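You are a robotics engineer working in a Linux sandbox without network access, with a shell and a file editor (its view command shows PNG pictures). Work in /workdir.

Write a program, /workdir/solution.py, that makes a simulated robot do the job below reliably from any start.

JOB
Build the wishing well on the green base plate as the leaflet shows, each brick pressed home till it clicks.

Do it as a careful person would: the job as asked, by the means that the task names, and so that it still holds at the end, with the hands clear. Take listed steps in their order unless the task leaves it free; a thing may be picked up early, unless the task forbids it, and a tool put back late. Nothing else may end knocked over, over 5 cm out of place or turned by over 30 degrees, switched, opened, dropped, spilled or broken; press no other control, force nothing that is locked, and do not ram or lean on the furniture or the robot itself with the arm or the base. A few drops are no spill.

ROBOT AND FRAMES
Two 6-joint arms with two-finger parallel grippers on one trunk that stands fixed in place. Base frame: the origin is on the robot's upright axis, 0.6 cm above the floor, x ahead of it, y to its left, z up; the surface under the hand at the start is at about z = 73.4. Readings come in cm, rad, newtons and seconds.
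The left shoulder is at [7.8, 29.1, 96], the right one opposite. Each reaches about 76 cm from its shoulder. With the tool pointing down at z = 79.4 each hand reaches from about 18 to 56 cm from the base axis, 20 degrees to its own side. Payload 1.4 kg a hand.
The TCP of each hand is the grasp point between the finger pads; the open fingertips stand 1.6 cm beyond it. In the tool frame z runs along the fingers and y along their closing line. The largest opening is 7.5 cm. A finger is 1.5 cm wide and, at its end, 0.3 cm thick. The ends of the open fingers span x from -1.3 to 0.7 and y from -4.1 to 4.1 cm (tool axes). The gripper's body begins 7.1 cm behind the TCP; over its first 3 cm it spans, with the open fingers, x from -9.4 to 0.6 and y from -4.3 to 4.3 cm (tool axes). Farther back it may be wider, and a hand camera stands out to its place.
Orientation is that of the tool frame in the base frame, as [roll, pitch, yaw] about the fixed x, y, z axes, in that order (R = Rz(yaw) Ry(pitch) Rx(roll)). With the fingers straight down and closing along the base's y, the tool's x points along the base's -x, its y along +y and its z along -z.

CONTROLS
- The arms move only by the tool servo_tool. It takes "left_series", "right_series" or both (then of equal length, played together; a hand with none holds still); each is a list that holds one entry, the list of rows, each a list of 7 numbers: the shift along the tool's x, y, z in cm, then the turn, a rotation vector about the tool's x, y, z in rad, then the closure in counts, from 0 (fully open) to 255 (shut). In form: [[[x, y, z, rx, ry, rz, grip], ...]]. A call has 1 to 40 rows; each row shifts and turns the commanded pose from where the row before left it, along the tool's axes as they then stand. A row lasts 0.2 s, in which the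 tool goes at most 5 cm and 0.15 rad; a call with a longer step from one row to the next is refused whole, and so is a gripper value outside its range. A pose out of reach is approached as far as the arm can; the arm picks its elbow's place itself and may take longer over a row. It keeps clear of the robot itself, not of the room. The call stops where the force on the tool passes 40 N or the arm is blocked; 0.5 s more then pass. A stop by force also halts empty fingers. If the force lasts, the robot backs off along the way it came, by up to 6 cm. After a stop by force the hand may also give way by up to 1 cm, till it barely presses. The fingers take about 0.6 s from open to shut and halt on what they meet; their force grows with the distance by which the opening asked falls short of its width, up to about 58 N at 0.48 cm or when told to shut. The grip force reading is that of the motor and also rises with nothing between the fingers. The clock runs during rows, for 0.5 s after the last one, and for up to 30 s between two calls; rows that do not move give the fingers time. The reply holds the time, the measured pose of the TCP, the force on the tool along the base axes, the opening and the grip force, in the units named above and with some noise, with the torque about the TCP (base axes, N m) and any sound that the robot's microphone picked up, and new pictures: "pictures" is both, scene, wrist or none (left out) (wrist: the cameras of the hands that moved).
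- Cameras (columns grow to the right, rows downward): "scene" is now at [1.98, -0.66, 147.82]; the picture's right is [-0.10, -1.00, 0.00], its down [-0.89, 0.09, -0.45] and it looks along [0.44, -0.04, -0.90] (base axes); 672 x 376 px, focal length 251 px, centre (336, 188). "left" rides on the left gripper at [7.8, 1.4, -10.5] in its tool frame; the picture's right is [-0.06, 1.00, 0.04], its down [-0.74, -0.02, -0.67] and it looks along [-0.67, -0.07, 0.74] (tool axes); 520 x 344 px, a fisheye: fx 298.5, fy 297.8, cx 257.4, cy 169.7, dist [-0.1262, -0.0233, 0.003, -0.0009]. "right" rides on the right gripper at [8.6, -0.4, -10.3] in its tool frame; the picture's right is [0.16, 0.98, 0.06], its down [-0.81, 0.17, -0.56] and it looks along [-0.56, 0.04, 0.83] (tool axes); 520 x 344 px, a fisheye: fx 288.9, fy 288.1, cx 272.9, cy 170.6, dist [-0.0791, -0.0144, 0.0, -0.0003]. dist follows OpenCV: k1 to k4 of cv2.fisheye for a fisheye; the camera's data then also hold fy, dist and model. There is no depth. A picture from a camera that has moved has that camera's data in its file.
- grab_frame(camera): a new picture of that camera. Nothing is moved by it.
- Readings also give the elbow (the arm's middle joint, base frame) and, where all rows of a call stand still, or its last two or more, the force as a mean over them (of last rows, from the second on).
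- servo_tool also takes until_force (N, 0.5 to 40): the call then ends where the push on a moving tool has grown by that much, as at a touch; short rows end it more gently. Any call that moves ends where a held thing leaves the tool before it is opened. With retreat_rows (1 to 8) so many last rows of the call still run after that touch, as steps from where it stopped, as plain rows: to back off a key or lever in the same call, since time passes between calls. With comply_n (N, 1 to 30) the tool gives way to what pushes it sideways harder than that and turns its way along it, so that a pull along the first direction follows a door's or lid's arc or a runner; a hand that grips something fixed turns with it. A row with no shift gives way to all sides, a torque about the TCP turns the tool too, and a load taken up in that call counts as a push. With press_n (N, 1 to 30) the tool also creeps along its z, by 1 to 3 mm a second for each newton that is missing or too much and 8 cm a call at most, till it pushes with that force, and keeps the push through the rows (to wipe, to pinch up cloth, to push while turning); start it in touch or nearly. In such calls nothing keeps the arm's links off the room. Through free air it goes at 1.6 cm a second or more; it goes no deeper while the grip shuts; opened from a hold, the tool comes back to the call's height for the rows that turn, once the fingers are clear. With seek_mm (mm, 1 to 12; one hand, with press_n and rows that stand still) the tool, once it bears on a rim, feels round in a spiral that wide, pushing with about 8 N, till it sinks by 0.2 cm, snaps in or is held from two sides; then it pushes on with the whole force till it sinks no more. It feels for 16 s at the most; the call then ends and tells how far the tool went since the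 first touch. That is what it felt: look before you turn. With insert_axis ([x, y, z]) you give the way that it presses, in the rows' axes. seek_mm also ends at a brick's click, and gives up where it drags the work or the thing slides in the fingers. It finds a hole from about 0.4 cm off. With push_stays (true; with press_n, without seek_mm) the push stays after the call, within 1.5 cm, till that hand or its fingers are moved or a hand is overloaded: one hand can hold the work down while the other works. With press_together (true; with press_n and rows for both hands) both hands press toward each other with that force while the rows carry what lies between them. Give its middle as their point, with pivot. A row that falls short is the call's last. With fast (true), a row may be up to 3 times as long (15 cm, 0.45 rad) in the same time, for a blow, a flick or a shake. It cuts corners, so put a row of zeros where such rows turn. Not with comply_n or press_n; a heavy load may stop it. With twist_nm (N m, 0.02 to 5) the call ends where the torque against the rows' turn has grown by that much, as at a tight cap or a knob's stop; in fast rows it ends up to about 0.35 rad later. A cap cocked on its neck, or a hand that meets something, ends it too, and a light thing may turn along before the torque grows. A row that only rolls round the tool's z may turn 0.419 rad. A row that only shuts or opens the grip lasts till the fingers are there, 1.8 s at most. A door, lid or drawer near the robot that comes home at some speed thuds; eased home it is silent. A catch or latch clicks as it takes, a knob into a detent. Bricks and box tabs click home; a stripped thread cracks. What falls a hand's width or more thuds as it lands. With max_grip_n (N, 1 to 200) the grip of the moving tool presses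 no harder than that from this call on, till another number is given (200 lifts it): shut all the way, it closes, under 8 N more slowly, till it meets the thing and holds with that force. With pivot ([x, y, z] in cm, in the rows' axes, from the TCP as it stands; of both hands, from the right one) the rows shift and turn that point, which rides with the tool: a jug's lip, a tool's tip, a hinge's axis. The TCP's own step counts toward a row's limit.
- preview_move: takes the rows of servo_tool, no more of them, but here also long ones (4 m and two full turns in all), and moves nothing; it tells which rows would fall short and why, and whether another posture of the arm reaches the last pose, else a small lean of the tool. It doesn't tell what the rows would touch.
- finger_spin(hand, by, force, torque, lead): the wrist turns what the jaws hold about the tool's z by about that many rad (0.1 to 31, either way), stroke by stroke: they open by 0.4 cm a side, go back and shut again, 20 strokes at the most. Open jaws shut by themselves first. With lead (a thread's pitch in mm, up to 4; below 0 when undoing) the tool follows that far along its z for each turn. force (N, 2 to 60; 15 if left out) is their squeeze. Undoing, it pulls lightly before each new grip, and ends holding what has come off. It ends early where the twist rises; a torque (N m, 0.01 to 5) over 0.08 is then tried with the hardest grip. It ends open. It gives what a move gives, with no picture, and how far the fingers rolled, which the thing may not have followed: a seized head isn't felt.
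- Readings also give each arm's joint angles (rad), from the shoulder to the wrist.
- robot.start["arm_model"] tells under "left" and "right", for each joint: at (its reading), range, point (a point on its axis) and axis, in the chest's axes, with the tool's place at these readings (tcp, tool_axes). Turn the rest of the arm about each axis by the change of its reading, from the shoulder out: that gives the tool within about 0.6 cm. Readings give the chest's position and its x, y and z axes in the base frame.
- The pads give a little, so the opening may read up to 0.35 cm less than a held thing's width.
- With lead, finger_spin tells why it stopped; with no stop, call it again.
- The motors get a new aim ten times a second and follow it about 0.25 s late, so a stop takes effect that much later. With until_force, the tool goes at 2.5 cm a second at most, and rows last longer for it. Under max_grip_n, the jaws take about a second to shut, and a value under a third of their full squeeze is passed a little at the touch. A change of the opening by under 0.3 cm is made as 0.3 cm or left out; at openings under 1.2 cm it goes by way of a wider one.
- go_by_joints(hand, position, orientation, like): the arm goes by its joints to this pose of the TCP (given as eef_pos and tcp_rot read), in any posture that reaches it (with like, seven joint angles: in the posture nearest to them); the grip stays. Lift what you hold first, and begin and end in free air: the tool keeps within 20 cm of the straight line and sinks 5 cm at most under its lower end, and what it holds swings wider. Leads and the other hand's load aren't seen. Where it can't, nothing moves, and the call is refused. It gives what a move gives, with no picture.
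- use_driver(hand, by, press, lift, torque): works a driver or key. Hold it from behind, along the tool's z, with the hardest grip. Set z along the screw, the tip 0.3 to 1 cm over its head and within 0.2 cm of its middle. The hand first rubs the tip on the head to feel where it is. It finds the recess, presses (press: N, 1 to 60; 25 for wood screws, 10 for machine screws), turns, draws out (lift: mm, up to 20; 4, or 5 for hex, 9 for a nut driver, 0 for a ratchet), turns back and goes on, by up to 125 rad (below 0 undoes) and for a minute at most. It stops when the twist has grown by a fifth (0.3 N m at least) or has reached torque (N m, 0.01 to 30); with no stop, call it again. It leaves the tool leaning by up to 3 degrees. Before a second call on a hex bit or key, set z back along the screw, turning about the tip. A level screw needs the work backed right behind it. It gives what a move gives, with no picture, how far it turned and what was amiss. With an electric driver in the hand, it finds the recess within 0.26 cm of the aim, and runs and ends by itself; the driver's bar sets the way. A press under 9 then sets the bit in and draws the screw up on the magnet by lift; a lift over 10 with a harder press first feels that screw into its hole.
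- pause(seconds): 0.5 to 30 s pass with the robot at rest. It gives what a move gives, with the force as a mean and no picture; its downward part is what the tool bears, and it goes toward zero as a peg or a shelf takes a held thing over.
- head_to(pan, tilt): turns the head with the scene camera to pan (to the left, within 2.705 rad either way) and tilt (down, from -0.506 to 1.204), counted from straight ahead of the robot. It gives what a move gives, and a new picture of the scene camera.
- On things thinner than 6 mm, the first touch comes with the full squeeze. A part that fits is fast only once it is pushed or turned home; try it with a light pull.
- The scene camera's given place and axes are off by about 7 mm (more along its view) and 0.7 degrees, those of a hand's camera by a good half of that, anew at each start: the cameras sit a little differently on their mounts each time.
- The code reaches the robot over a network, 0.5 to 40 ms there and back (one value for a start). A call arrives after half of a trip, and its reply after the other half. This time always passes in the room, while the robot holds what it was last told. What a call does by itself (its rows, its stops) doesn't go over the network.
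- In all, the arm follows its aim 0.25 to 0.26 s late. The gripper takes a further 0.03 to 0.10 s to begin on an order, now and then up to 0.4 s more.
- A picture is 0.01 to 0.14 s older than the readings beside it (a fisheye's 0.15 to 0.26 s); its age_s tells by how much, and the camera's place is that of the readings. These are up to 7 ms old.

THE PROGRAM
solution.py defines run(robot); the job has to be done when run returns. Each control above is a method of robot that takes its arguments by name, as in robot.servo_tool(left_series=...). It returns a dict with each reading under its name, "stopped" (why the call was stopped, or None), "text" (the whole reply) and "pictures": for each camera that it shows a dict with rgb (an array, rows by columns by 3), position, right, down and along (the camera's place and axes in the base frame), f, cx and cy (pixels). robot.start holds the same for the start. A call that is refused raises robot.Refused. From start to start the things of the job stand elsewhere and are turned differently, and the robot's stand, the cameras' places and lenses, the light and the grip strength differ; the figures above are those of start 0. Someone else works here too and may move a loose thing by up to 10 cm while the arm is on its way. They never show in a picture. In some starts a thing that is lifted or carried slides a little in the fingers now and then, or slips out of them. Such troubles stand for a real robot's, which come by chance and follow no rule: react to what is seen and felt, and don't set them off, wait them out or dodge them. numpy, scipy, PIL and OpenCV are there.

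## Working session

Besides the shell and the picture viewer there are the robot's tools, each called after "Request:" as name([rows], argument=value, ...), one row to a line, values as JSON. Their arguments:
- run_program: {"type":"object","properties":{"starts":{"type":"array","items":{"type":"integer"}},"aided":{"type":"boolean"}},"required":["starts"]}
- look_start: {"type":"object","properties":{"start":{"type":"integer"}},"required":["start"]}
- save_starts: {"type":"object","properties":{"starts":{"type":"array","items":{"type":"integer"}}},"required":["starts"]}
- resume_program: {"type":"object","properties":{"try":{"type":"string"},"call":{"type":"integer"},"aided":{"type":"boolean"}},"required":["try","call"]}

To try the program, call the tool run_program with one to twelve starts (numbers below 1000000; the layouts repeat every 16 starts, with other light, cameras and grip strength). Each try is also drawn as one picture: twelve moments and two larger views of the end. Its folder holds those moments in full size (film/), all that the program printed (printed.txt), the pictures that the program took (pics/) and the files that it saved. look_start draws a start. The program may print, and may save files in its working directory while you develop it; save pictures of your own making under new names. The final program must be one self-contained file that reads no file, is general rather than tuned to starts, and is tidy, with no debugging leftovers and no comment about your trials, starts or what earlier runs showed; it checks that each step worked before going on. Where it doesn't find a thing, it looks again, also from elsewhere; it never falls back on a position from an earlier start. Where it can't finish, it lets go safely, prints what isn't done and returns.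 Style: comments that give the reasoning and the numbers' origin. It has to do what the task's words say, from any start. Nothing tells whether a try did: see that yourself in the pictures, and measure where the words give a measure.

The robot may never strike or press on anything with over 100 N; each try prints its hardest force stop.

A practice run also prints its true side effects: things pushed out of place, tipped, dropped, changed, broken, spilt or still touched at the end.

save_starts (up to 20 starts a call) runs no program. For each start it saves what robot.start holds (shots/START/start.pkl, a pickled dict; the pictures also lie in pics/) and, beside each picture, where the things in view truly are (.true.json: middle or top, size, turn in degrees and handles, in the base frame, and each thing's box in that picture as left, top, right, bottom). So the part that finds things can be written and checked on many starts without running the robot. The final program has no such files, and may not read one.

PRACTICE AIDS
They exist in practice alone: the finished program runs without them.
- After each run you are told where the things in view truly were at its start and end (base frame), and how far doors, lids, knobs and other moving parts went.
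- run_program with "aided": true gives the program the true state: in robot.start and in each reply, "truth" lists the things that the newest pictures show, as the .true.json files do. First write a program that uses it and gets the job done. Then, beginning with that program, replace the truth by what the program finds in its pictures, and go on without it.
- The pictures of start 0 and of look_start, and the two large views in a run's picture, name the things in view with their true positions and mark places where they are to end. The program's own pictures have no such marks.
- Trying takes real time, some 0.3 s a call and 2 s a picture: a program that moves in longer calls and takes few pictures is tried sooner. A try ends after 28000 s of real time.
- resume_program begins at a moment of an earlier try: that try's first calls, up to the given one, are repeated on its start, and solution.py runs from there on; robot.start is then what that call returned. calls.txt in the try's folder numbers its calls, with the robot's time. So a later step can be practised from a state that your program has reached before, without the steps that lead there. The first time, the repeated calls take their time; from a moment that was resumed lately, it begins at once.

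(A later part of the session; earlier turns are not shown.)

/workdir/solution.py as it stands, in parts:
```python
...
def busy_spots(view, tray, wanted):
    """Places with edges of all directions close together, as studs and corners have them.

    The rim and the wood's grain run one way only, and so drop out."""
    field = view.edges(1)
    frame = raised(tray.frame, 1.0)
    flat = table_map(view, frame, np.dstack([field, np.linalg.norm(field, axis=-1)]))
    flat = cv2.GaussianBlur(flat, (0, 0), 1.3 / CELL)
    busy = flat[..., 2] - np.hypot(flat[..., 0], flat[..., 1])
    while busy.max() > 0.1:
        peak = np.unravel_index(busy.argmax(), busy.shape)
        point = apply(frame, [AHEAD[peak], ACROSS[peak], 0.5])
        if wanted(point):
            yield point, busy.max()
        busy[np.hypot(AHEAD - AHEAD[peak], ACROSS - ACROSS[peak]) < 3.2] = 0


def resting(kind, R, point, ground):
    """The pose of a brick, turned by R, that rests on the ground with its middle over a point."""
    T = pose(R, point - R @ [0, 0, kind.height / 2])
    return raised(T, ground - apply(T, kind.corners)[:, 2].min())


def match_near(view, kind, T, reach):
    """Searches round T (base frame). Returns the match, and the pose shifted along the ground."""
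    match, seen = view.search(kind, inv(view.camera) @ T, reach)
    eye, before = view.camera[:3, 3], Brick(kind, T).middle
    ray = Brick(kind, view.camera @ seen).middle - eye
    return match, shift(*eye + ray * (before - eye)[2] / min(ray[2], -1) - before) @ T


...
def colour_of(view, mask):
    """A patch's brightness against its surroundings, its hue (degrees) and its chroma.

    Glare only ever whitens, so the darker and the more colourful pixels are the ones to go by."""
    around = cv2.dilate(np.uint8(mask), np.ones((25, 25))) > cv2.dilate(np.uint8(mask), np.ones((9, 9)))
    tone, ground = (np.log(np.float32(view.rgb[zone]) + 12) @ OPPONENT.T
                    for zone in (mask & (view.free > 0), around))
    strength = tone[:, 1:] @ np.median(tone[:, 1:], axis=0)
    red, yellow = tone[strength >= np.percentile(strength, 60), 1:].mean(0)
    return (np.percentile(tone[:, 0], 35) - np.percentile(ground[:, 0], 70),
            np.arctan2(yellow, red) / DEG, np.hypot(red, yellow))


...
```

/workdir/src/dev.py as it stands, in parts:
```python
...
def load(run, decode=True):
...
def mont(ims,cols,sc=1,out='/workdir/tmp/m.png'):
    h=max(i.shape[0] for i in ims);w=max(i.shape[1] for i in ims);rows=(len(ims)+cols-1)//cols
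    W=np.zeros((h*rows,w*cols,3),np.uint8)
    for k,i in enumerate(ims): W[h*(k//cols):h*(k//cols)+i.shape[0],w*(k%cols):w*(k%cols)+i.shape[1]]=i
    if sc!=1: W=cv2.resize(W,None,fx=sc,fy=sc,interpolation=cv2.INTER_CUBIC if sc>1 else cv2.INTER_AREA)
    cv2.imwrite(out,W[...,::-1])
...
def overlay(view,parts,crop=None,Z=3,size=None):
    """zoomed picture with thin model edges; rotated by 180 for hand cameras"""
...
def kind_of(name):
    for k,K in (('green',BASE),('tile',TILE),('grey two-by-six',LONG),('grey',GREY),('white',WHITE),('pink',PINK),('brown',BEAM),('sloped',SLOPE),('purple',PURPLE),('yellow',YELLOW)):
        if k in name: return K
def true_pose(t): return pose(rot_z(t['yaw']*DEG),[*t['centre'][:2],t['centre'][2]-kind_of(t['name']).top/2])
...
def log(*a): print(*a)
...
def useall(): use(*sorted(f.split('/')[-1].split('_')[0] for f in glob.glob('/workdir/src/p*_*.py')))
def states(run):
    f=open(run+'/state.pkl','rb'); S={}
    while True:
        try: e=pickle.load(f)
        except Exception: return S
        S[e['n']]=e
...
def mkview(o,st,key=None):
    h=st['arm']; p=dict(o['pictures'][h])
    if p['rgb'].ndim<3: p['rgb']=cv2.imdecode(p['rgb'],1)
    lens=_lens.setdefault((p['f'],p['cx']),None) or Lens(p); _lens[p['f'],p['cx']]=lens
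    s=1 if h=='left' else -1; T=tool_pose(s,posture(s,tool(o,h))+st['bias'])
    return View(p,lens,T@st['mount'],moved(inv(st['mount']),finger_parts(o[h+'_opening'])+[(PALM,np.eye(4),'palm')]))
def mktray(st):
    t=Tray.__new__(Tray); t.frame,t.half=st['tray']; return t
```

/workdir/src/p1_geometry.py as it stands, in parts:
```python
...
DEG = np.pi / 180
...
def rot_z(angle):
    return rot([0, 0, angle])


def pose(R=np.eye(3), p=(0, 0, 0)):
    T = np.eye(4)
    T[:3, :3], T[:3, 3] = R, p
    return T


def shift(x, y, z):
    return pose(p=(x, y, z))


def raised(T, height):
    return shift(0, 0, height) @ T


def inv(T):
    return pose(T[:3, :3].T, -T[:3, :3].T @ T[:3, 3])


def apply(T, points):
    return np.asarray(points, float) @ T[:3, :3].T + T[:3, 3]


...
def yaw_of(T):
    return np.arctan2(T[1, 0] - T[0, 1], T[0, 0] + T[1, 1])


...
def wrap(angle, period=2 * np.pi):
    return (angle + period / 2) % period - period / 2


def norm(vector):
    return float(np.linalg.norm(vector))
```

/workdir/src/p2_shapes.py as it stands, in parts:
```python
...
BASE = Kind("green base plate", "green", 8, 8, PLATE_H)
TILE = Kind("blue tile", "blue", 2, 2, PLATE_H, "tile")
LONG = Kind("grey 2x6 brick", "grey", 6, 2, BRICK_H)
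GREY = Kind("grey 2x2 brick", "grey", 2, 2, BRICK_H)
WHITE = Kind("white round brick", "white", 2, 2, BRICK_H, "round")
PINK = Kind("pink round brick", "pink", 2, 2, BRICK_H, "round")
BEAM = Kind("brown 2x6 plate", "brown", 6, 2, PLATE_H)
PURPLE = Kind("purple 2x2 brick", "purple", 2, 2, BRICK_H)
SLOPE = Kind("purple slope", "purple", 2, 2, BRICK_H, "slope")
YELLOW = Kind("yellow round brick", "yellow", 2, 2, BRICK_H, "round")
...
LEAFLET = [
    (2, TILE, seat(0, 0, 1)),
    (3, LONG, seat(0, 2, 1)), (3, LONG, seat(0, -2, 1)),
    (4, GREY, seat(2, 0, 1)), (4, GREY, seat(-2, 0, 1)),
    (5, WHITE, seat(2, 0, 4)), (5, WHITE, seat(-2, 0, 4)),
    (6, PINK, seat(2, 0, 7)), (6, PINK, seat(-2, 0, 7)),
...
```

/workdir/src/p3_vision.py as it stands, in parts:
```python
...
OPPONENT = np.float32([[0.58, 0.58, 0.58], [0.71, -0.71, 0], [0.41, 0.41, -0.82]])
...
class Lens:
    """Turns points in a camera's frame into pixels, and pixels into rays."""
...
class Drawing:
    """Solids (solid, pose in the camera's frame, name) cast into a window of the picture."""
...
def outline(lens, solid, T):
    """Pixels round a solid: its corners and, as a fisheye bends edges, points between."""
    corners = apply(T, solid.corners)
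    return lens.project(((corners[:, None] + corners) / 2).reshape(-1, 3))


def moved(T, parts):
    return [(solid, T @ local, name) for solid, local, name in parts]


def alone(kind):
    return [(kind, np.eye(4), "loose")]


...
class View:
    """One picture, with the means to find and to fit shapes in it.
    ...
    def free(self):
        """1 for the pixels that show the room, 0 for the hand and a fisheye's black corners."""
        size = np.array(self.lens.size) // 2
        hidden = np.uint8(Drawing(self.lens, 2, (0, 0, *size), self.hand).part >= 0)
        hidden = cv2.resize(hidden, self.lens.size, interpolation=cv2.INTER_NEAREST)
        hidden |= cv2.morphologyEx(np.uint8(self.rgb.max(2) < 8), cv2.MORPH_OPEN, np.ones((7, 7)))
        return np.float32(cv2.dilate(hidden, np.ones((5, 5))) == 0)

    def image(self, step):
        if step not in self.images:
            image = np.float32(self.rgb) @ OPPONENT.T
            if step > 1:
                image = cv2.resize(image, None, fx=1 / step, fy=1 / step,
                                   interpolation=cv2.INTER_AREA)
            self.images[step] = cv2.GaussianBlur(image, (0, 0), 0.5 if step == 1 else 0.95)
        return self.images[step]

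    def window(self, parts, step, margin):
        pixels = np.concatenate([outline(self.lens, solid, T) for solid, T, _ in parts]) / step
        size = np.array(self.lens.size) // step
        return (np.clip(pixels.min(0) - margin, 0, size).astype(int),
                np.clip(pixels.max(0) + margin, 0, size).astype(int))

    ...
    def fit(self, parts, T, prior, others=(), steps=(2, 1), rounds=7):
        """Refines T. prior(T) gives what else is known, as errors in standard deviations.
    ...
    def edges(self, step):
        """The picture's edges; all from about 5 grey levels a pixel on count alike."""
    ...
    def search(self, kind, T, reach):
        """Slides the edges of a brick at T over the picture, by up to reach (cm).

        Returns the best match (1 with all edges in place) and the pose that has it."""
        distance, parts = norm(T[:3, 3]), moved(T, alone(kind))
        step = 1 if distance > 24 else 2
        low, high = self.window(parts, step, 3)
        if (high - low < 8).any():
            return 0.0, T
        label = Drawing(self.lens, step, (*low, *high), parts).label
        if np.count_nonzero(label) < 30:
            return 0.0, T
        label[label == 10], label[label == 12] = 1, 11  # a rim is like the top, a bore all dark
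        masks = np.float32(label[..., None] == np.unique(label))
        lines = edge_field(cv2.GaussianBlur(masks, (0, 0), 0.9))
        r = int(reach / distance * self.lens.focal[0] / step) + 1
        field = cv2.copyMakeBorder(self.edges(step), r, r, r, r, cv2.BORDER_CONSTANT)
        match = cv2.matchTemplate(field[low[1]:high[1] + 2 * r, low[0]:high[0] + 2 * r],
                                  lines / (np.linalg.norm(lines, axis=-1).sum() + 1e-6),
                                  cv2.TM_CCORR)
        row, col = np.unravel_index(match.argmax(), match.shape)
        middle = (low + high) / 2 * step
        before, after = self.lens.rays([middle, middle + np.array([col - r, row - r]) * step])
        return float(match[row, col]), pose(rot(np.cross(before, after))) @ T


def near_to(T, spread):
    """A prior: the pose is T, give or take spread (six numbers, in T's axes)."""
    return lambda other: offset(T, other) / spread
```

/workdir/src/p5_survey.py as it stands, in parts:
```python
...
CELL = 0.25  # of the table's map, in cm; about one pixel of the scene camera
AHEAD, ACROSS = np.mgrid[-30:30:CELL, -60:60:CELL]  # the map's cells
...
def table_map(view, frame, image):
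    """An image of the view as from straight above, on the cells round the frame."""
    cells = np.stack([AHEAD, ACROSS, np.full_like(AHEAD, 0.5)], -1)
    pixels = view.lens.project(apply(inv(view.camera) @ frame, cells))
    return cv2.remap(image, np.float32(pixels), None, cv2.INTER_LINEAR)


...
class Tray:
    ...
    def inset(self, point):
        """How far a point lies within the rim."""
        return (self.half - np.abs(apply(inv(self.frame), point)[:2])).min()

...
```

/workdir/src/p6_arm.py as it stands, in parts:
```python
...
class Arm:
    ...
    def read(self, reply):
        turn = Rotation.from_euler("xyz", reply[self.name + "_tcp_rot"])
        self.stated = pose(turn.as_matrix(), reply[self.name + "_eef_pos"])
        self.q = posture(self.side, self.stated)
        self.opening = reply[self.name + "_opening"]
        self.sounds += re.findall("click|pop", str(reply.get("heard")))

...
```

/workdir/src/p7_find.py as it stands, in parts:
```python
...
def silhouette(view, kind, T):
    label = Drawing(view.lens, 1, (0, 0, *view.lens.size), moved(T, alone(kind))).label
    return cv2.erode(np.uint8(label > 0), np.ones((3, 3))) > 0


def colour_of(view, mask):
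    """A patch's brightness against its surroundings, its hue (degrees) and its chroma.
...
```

```bash
cd /workdir && cat > tmp/a.py <<'E'
exec(open('src/dev.py').read()); useall()
out=pickle.load(open('tmp/det0.pkl','rb'))+pickle.load(open('tmp/det3.pkl','rb'))
F={}
for e in out:
    if e[4] and e[11]>.9 and e[7]>.4: F.setdefault(e[3].split()[0],[]).append(e[9])
fits=pickle.load(open('tmp/fits.pkl','rb')); KK={k.name:k for _,k,_ in LEAFLET}
for run in sorted(glob.glob('runs/007_*')):
    L=load(run); lens={}
    for r,h,n,name,X,*_ in fits:
        if r!=run: continue
        p=L[n][3]['pictures'][h]; l=lens.setdefault(h,Lens(p)); v=View(p,l,np.eye(4))
        F.setdefault(KK[name].colour+' near',[]).append(colour_of(v,silhouette(v,KK[name],X))+(v.search(KK[name],X,0)[0],))
for c,f in sorted(F.items()): print('%-12s %3d'%(c,len(f)),*[np.percentile(x,[0,10,50,90,100]) for x in np.array(f).T])
ims=[]
for run,n in (('runs/013_start0',27),('runs/013_start0',32),('runs/013_start25',28),('runs/013_start25',33)):
    L=load(run,False); S=states(run); n=min(S,key=lambda k:abs(k-n)); ims.append(mkview(L[n][3],S[n]).rgb[::-1,::-1])
mont(ims,2)
E
export OMP_NUM_THREADS=1 OPENBLAS_NUM_THREADS=1; python tmp/a.py
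```

```text
blue          20 [-1.31 -1.31 -1.09 -0.55 -0.55] [-122.65 -122.65 -120.15 -107.06 -106.95] [0.41 0.41 0.86 0.89 0.95]
blue near      4 [-1.41 -1.39 -1.3  -1.09 -1.02] [-125.87 -124.29 -118.58 -113.07 -111.56] [0.79 0.85 1.   1.04 1.06] [0.92 0.92 0.94 0.94 0.94]
brown         49 [-1.82 -1.8  -1.53 -0.78 -0.7 ] [ 3.46 45.55 59.6  62.23 63.31] [0.07 0.15 0.4  0.47 0.56]
brown near     4 [-2.16 -2.12 -2.   -1.85 -1.8 ] [47.41 50.31 57.23 60.88 62.37] [0.41 0.44 0.51 0.52 0.52] [0.65 0.67 0.71 0.74 0.76]
grey          93 [-1.53 -1.16 -0.77 -0.33 -0.08] [-147.29 -132.07  -45.3   101.93  176.46] [0.02 0.06 0.11 0.14 0.19]
grey near     16 [-1.55 -1.18 -0.91 -0.55 -0.43] [-146.23 -143.92 -107.05  -67.52   55.71] [0.04 0.05 0.08 0.1  0.12] [0.54 0.59 0.68 0.73 0.74]
pink          24 [-1.1  -0.54 -0.27 -0.12  0.04] [-12.24  -6.03   9.03  26.48  30.66] [0.15 0.22 0.32 0.38 0.42]
pink near      8 [-0.83 -0.66 -0.52 -0.34 -0.22] [-9.82 -8.37  3.93 17.23 20.9 ] [0.34 0.36 0.42 0.43 0.46] [0.44 0.51 0.68 0.73 0.75]
purple        76 [-1.6  -1.48 -1.02 -0.76 -0.62] [-72.99 -69.58 -60.54 -51.   -42.78] [0.34 0.46 0.53 0.63 0.67]
purple near   20 [-1.62 -1.36 -0.97 -0.83 -0.65] [-67.54 -65.37 -58.39 -56.68 -55.68] [0.42 0.51 0.6  0.67 0.67] [0.63 0.69 0.76 0.81 0.83]
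white         23 [-0.6  -0.15  0.1   0.4   0.45] [-109.5  -109.14   68.14  123.41  128.71] [0.02 0.02 0.05 0.14 0.17]
white near     7 [-0.26 -0.1   0.3   0.41  0.41] [ 49.6   51.05  62.6  138.   174.21] [0.05 0.06 0.1  0.13 0.14] [0.55 0.57 0.63 0.7  0.73]
yellow near    1 [-1.53 -1.53 -1.53 -1.53 -1.53] [83.57 83.57 83.57 83.57 83.57] [1.92 1.92 1.92 1.92 1.92] [0.77 0.77 0.77 0.77 0.77]
```

View /workdir/tmp/m.png

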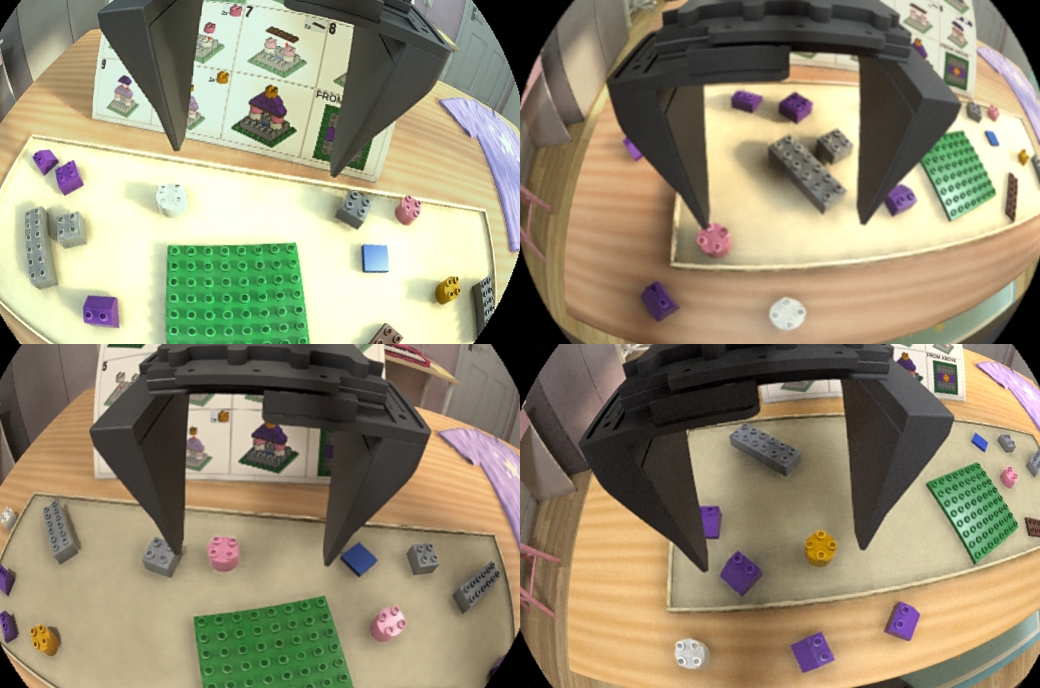

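```bash
cd /workdir && cat > src/p7_find.py <<'E'
# --------------------------------------------------------------------------------------
# Finding loose bricks in a hand's picture
# --------------------------------------------------------------------------------------

SHAPES = [[TILE], [LONG], [BEAM], [SLOPE], [PURPLE, GREY], [YELLOW, PINK, WHITE]]
# The range of each colour in the terms of colour_of, wide enough for glare and colour casts.
COLOURS = {
    "blue": ((-9, 0.5), (-140, -92), (0.25, 9)),
    "purple": ((-9, 0.2), (-92, -30), (0.22, 9)),
    "pink": ((-1.3, 9), (-30, 38), (0.14, 9)),
    "yellow": ((-9, 9), (60, 105), (0.8, 9)),
    "brown": ((-9, -0.5), (-10, 80), (0.05, 0.8)),
    "grey": ((-1.9, 0.2), (-180, 180), (0, 0.22)),
    "white": ((-0.7, 9), (-180, 180), (0, 0.25)),
}
GOOD_MATCH = 0.45  # true bricks give 0.55 to 0.9, chance patterns about 0.3


class Brick:
    def __init__(self, kind, T, score=0.0):
        self.kind, self.pose, self.score = kind, T, score

    @property
    def middle(self):
        return apply(self.pose, [0, 0, self.kind.height / 2])

    def overlaps(self, other):
        """Whether the two would have to take up the same room."""
        first, second = (apply(b.pose, np.outer(np.linspace(-1, 1, 5), [np.ptp(b.kind.half), 0, 0])
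                               + [0, 0, b.kind.height / 2]) for b in (self, other))
        return np.linalg.norm((first[:, None] - second)[..., :2], axis=-1).min() < 2.5


def busy_spots(view, tray):
    """Places with edges of all directions close together, as studs and corners have them.

    The rim and the wood's grain run one way only, and so drop out."""
    field, frame = view.edges(1), raised(tray.frame, 1.0)
    flat = table_map(view, frame, np.dstack([field, np.linalg.norm(field, axis=-1)]))
    flat = cv2.GaussianBlur(flat, (0, 0), 1.3 / CELL)
    busy = flat[..., 2] - np.hypot(flat[..., 0], flat[..., 1])
    while busy.max() > 0.1:
        peak = np.unravel_index(busy.argmax(), busy.shape)
        if busy[peak] >= 0.9 * flat_top(flat, peak):
            yield apply(frame, [AHEAD[peak], ACROSS[peak], 0.5])
        busy[np.hypot(AHEAD - AHEAD[peak], ACROSS - ACROSS[peak]) < 3] = 0


def flat_top(flat, peak):
    return 0


def resting(kind, R, point, ground):
    """The pose of a brick, turned by R, that rests on the ground with its middle over a point."""
    T = pose(R, point - R @ [0, 0, kind.height / 2])
    return raised(T, ground - apply(T, kind.corners)[:, 2].min())


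def match_near(view, kind, T, reach):
    """Searches round T (base frame). Returns the match, and the pose shifted along the ground."""
    match, seen = view.search(kind, inv(view.camera) @ T, reach)
    eye, before = view.camera[:3, 3], Brick(kind, T).middle
    ray = Brick(kind, view.camera @ seen).middle - eye
    return match, shift(*eye + ray * (before - eye)[2] / min(ray[2], -1) - before) @ T


def silhouette(view, kind, T):
    label = Drawing(view.lens, 1, (0, 0, *view.lens.size), moved(T, alone(kind))).label
    return cv2.erode(np.uint8(label > 0), np.ones((3, 3))) * np.uint8(view.free)


def colour_of(view, mask):
    """A patch's brightness against its surroundings, its hue (degrees) and its chroma.

    Glare only ever whitens, so the darker and the more colourful pixels are the ones to go by."""
    around = cv2.dilate(mask, np.ones((25, 25))) > cv2.dilate(mask, np.ones((9, 9)))
    tone, ground = (np.log(np.float32(view.rgb[zone]) + 12) @ OPPONENT.T
                    for zone in (mask > 0, around))
    strength = tone[:, 1:] @ np.median(tone[:, 1:], axis=0)
    red, yellow = tone[strength >= np.percentile(strength, 60), 1:].mean(0)
    return (np.percentile(tone[:, 0], 35) - np.percentile(ground[:, 0], 70),
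            np.arctan2(yellow, red) / DEG, np.hypot(red, yellow))


def kind_by_colour(view, kinds, T):
    """Which of these kinds of one shape has the colour that is seen at T (camera's frame)."""
    mask = silhouette(view, kinds[0], T)
    if mask.sum() > 100:
        colour = colour_of(view, mask)
        for kind in kinds:
            if all(low <= value <= high for value, (low, high) in zip(colour, COLOURS[kind.colour])):
                return kind
    return None


def best(entries):
    return max(entries, key=lambda entry: entry[0])


def brick_at(view, kinds, point, ground):
    """The brick of this shape that lies about the point, if there is one."""
    shape = kinds[0]
    reach, step = (4.5, 7.5 * DEG) if shape.half[0] > 2 else (2.0, 15 * DEG)
    turns = [rot_z(yaw) for yaw in np.arange(step / 2, shape.period, step)]
    for reach, needed in ((reach, 0.22), (1.7, 0.3)):  # the second time, in the right perspective
        match, T = best(match_near(view, shape, resting(shape, R, point, ground), reach)
                        for R in turns)
        point = Brick(shape, T).middle
        T = inv(view.camera) @ T
        if match < needed or not kind_by_colour(view, kinds, T):
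            return None
    T, gain = view.fit(alone(shape), T, near_to(T, [1, 1, 0.5, 0.01, 0.01, 0.2]), view.hand)
    match, kind = view.search(shape, T, 0)[0], kind_by_colour(view, kinds, T)
    if match < GOOD_MATCH or not kind:
        return None
    b = Brick(kind, view.camera @ T, gain * match ** 2); b.match = match
    return b


def find_bricks(view, tray, wanted):
    """The bricks at the wanted places. Of rivals for a place, the one that explains most stays."""
    rivals = [brick_at(view, kinds, point, tray.ground(point))
              for point in busy_spots(view, tray) if wanted(point) for kinds in SHAPES]
    found = []
    for brick in sorted(filter(None, rivals), key=lambda brick: -brick.score):
        if not any(brick.overlaps(other) for other in found):
            found.append(brick)
    return found


E
cat > tmp/det.py <<'E'
exec(open('src/dev.py').read()); useall()
def truths(L,n):
    T={}
    for e in L[:n+1]:
        for t in e[3].get('truth',[]):
            if kind_of(t['name']): T[t['name'],tuple(np.round(t['centre'][:2]))]=t
    return list(T.values())
ims=[];good=[]
for run in sys.argv[1:]:
    L=load(run,False); S=states(run)
    for n,st in list(S.items())[8:14]:
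        t0=time.time(); o=L[n][3]; v=mkview(o,st); tray=mktray(st); TT=truths(L,n)
        P0=[true_pose(t) for t in TT if 'green' in t['name']][-1]; d=st['plate'][:3,3]-P0[:3,3]
        tr=[Brick(kind_of(t['name']),shift(*d)@true_pose(t)) for t in TT if kind_of(t['name']) is not BASE]
        def wanted(p):
            r=p-v.camera[:3,3]
            return norm(r)<40 and -r[2]>.55*norm(r) and np.abs(apply(inv(st['plate']),p)[:2]).max()>7.5 and tray.inset(p)>-16 and apply(inv(tray.frame),p)[0]<tray.half[0] and p[0]>18
        F=find_bricks(v,tray,wanted); msg=[]; hit=[]
        for b in F:
            t=min(tr,key=lambda t:norm((t.middle-b.middle)[:2]))
            if t.kind is b.kind and norm((t.middle-b.middle)[:2])<2.2 and abs(wrap(yaw_of(t.pose)-yaw_of(b.pose),b.kind.period))<.15: hit.append(t); good.append((b.match,b.score,*(b.middle-t.middle)))
            elif b.kind is not YELLOW: msg.append('FALSE %s %.2f %.1f (%s %.1f)'%(b.kind.name,b.match,b.score,t.kind.name,norm(t.middle-b.middle))); ims.append(overlay(v,moved(inv(v.camera)@b.pose,alone(b.kind)),None,2,(90,90)))
        for t in tr:
            X=inv(v.camera)@t.pose; px=np.int32(outline(v.lens,t.kind,X))
            if t not in hit and wanted(t.middle) and (px>0).all() and (px<v.lens.size).all() and v.free[px[:,1],px[:,0]].mean()>.95: msg.append('miss %s %.0f'%(t.kind.name,norm(X[:3,3]))); ims.append(overlay(v,moved(X,alone(t.kind)),None,2,(90,90)))
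        print(run[-7:],n,len(hit),'%.1fs'%(time.time()-t0),msg)
print(np.percentile(good,[0,5,50,95,100],axis=0))
if ims: mont(ims[:24],8)
E
export OMP_NUM_THREADS=1 OPENBLAS_NUM_THREADS=1; python tmp/det.py runs/013_start{0,25} runs/012_start8
```

```text
_start0 23 3 16.7s []
_start0 25 5 19.7s []
_start0 27 9 23.0s ['miss grey 2x2 brick 34']
_start0 29 9 23.3s ['FALSE brown 2x6 plate 0.46 4.9 (white round brick 6.6)']
_start0 32 6 24.5s ['FALSE white round brick 0.51 2.0 (brown 2x6 plate 18.5)']
_start0 34 7 21.8s []
start25 24 3 23.0s []
start25 26 5 18.4s []
start25 28 8 19.3s ['FALSE purple 2x2 brick 0.69 2.1 (purple slope 0.6)']
start25 30 4 23.0s ['FALSE grey 2x6 brick 0.53 7.7 (brown 2x6 plate 15.6)', 'FALSE purple 2x2 brick 0.49 3.9 (purple slope 1.0)']
start25 33 4 21.6s ['FALSE grey 2x2 brick 0.48 2.3 (purple slope 19.9)']
start25 35 5 21.6s []
_start8 25 1 9.5s []
_start8 27 2 12.7s ['FALSE grey 2x6 brick 0.63 5.2 (purple slope 11.3)', 'miss grey 2x6 brick 34']
_start8 29 3 10.0s ['FALSE grey 2x2 brick 0.46 2.3 (grey 2x6 brick 2.7)']
_start8 31 7 12.2s []
_start8 33 6 17.1s ['FALSE brown 2x6 plate 0.51 1.3 (purple slope 12.8)']
_start8 35 2 12.7s ['FALSE grey 2x2 brick 0.52 5.0 (grey 2x6 brick 4.4)']
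[[ 0.46  2.99 -1.28 -0.73 -0.87]
 [ 0.49  3.9  -1.02 -0.26 -0.72]
 [ 0.67 14.52 -0.33  0.06 -0.16]
 [ 0.9  37.4   0.58  0.66  0.23]
 [ 0.93 53.92  0.97  1.11  0.85]]
```

View /workdir/tmp/m.png

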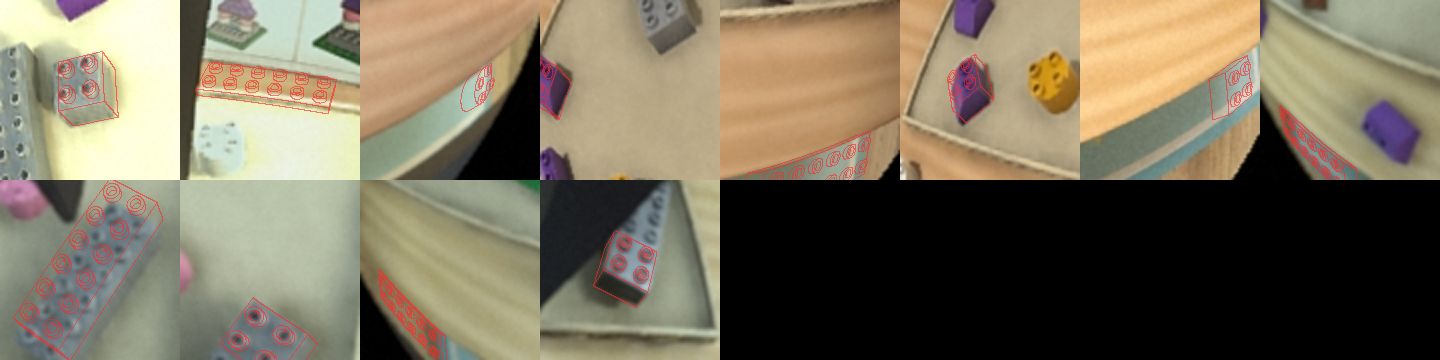

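```bash
cd /workdir && python - <<'E'
p='/workdir/src/p3_vision.py'; s=open(p).read()
s=s.replace('''        step = 1 if distance > 24 else 2
''','''        step = 1 if distance > 24 and reach < 3 else 2
''')
s=s.replace('''        r = int(reach / distance''','''        length = np.linalg.norm(lines, axis=-1, keepdims=True) + 1e-9
        template = lines - length * lines.sum((0, 1)) / length.sum()  # blind to parallel lines
        template /= (template * lines / length).sum() + 1e-6
        r = int(reach / distance''')
s=s.replace('''                                  lines / (np.linalg.norm(lines, axis=-1).sum() + 1e-6),
                                  cv2.TM_CCORR)''','''                                  template, cv2.TM_CCORR)''')
s=s.replace('''    def image(self, step):''','''    def shows(self, kind, T):
        """The share of a brick at T (camera's frame) that is in the picture and not hidden."""
        pixels = outline(self.lens, kind, T)
        return ndimage.map_coordinates(self.free, pixels.T[::-1], order=0).mean()

    def image(self, step):''')
open(p,'w').write(s)
p='/workdir/src/p7_find.py'; s=open(p).read()
a=s.index('    while busy.max()'); b=s.index('def resting')
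s=s[:a]+'''    busy[busy < 0.85 * cv2.dilate(busy, np.ones((11, 11)))] = 0  # a peak's flanks
    while busy.max() > 0.13:
        peak = np.unravel_index(busy.argmax(), busy.shape)
        yield apply(frame, [AHEAD[peak], ACROSS[peak], 0.5])
        busy[np.hypot(AHEAD - AHEAD[peak], ACROSS - ACROSS[peak]) < 3] = 0


'''+s[b:]
a=s.index('def silhouette'); b=s.index('def best')
s=s[:a]+'''def colour_of(view, shape, T):
    """Brightness against the surroundings, hue (degrees) and chroma of a shape at T.

    Glare only ever whitens, so the darker and the more colourful pixels are the ones to go by."""
    parts = moved(T, alone(shape))
    low, high = view.window(parts, 1, 12)
    region = np.s_[low[1]:high[1], low[0]:high[0]]
    body = np.uint8(Drawing(view.lens, 1, (*low, *high), parts).label > 0)
    inside = cv2.erode(body, np.ones((3, 3))) * view.free[region] > 0
    around = (1 - cv2.dilate(body, np.ones((7, 7)))) * view.free[region] > 0
    if min(inside.sum(), around.sum()) < 50:
        return np.full(3, np.nan)
    tone, ground = (np.log(np.float32(view.rgb[region][zone]) + 12) @ OPPONENT.T
                    for zone in (inside, around))
    strength = tone[:, 1:] @ np.median(tone[:, 1:], axis=0)
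    red, yellow = tone[strength >= np.percentile(strength, 60), 1:].mean(0)
    return (np.percentile(tone[:, 0], 35) - np.percentile(ground[:, 0], 70),
            np.arctan2(yellow, red) / DEG, np.hypot(red, yellow))


def kind_by_colour(view, kinds, T):
    """Which of these kinds of one shape has the colour that is seen at T (camera's frame)."""
    if view.shows(kinds[0], T) > 0.75:
        colour = colour_of(view, kinds[0], T)
        for kind in kinds:
            low, high = np.transpose(COLOURS[kind.colour])
            if (low <= colour).all() and (colour <= high).all():
                return kind
    return None


'''+s[b:]
s=s.replace("(2.0, 15 * DEG)","(2.2, 22.5 * DEG)").replace("(4.5, 7.5 * DEG)","(4.5, 9 * DEG)").replace("(reach, 0.22), (1.7, 0.3)","(reach, 0.2), (1.7, 0.27)").replace("GOOD_MATCH = 0.45","GOOD_MATCH = 0.4")
open(p,'w').write(s)
E
export OMP_NUM_THREADS=1 OPENBLAS_NUM_THREADS=1; python tmp/det.py runs/013_start{0,25} runs/012_start8
```

```text
_start0 23 3 3.7s []
_start0 25 4 3.5s ['FALSE grey 2x2 brick 0.62 9.6 (grey 2x6 brick 4.0)']
_start0 27 8 4.1s []
_start0 29 6 4.7s []
_start0 32 6 4.8s []
_start0 34 7 4.4s []
start25 24 3 4.0s []
start25 26 4 3.2s []
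start25 28 8 3.1s []
start25 30 3 4.5s []
start25 33 4 3.8s ['FALSE grey 2x2 brick 0.42 2.4 (grey 2x6 brick 3.6)']
start25 35 5 4.0s []
_start8 25 1 1.9s []
_start8 27 1 3.1s ['miss grey 2x6 brick 34']
_start8 29 3 2.5s []
_start8 31 4 2.3s ['FALSE grey 2x2 brick 0.45 2.6 (grey 2x6 brick 2.6)']
_start8 33 6 3.9s []
_start8 35 2 2.5s ['FALSE grey 2x2 brick 0.51 4.9 (grey 2x6 brick 4.4)']
[[ 0.47  2.87 -1.3  -0.92 -0.83]
 [ 0.5   4.62 -1.04 -0.4  -0.74]
 [ 0.66 15.63 -0.33  0.05 -0.15]
 [ 0.9  38.26  0.58  0.62  0.23]
 [ 0.93 54.06  0.94  0.91  0.86]]
```

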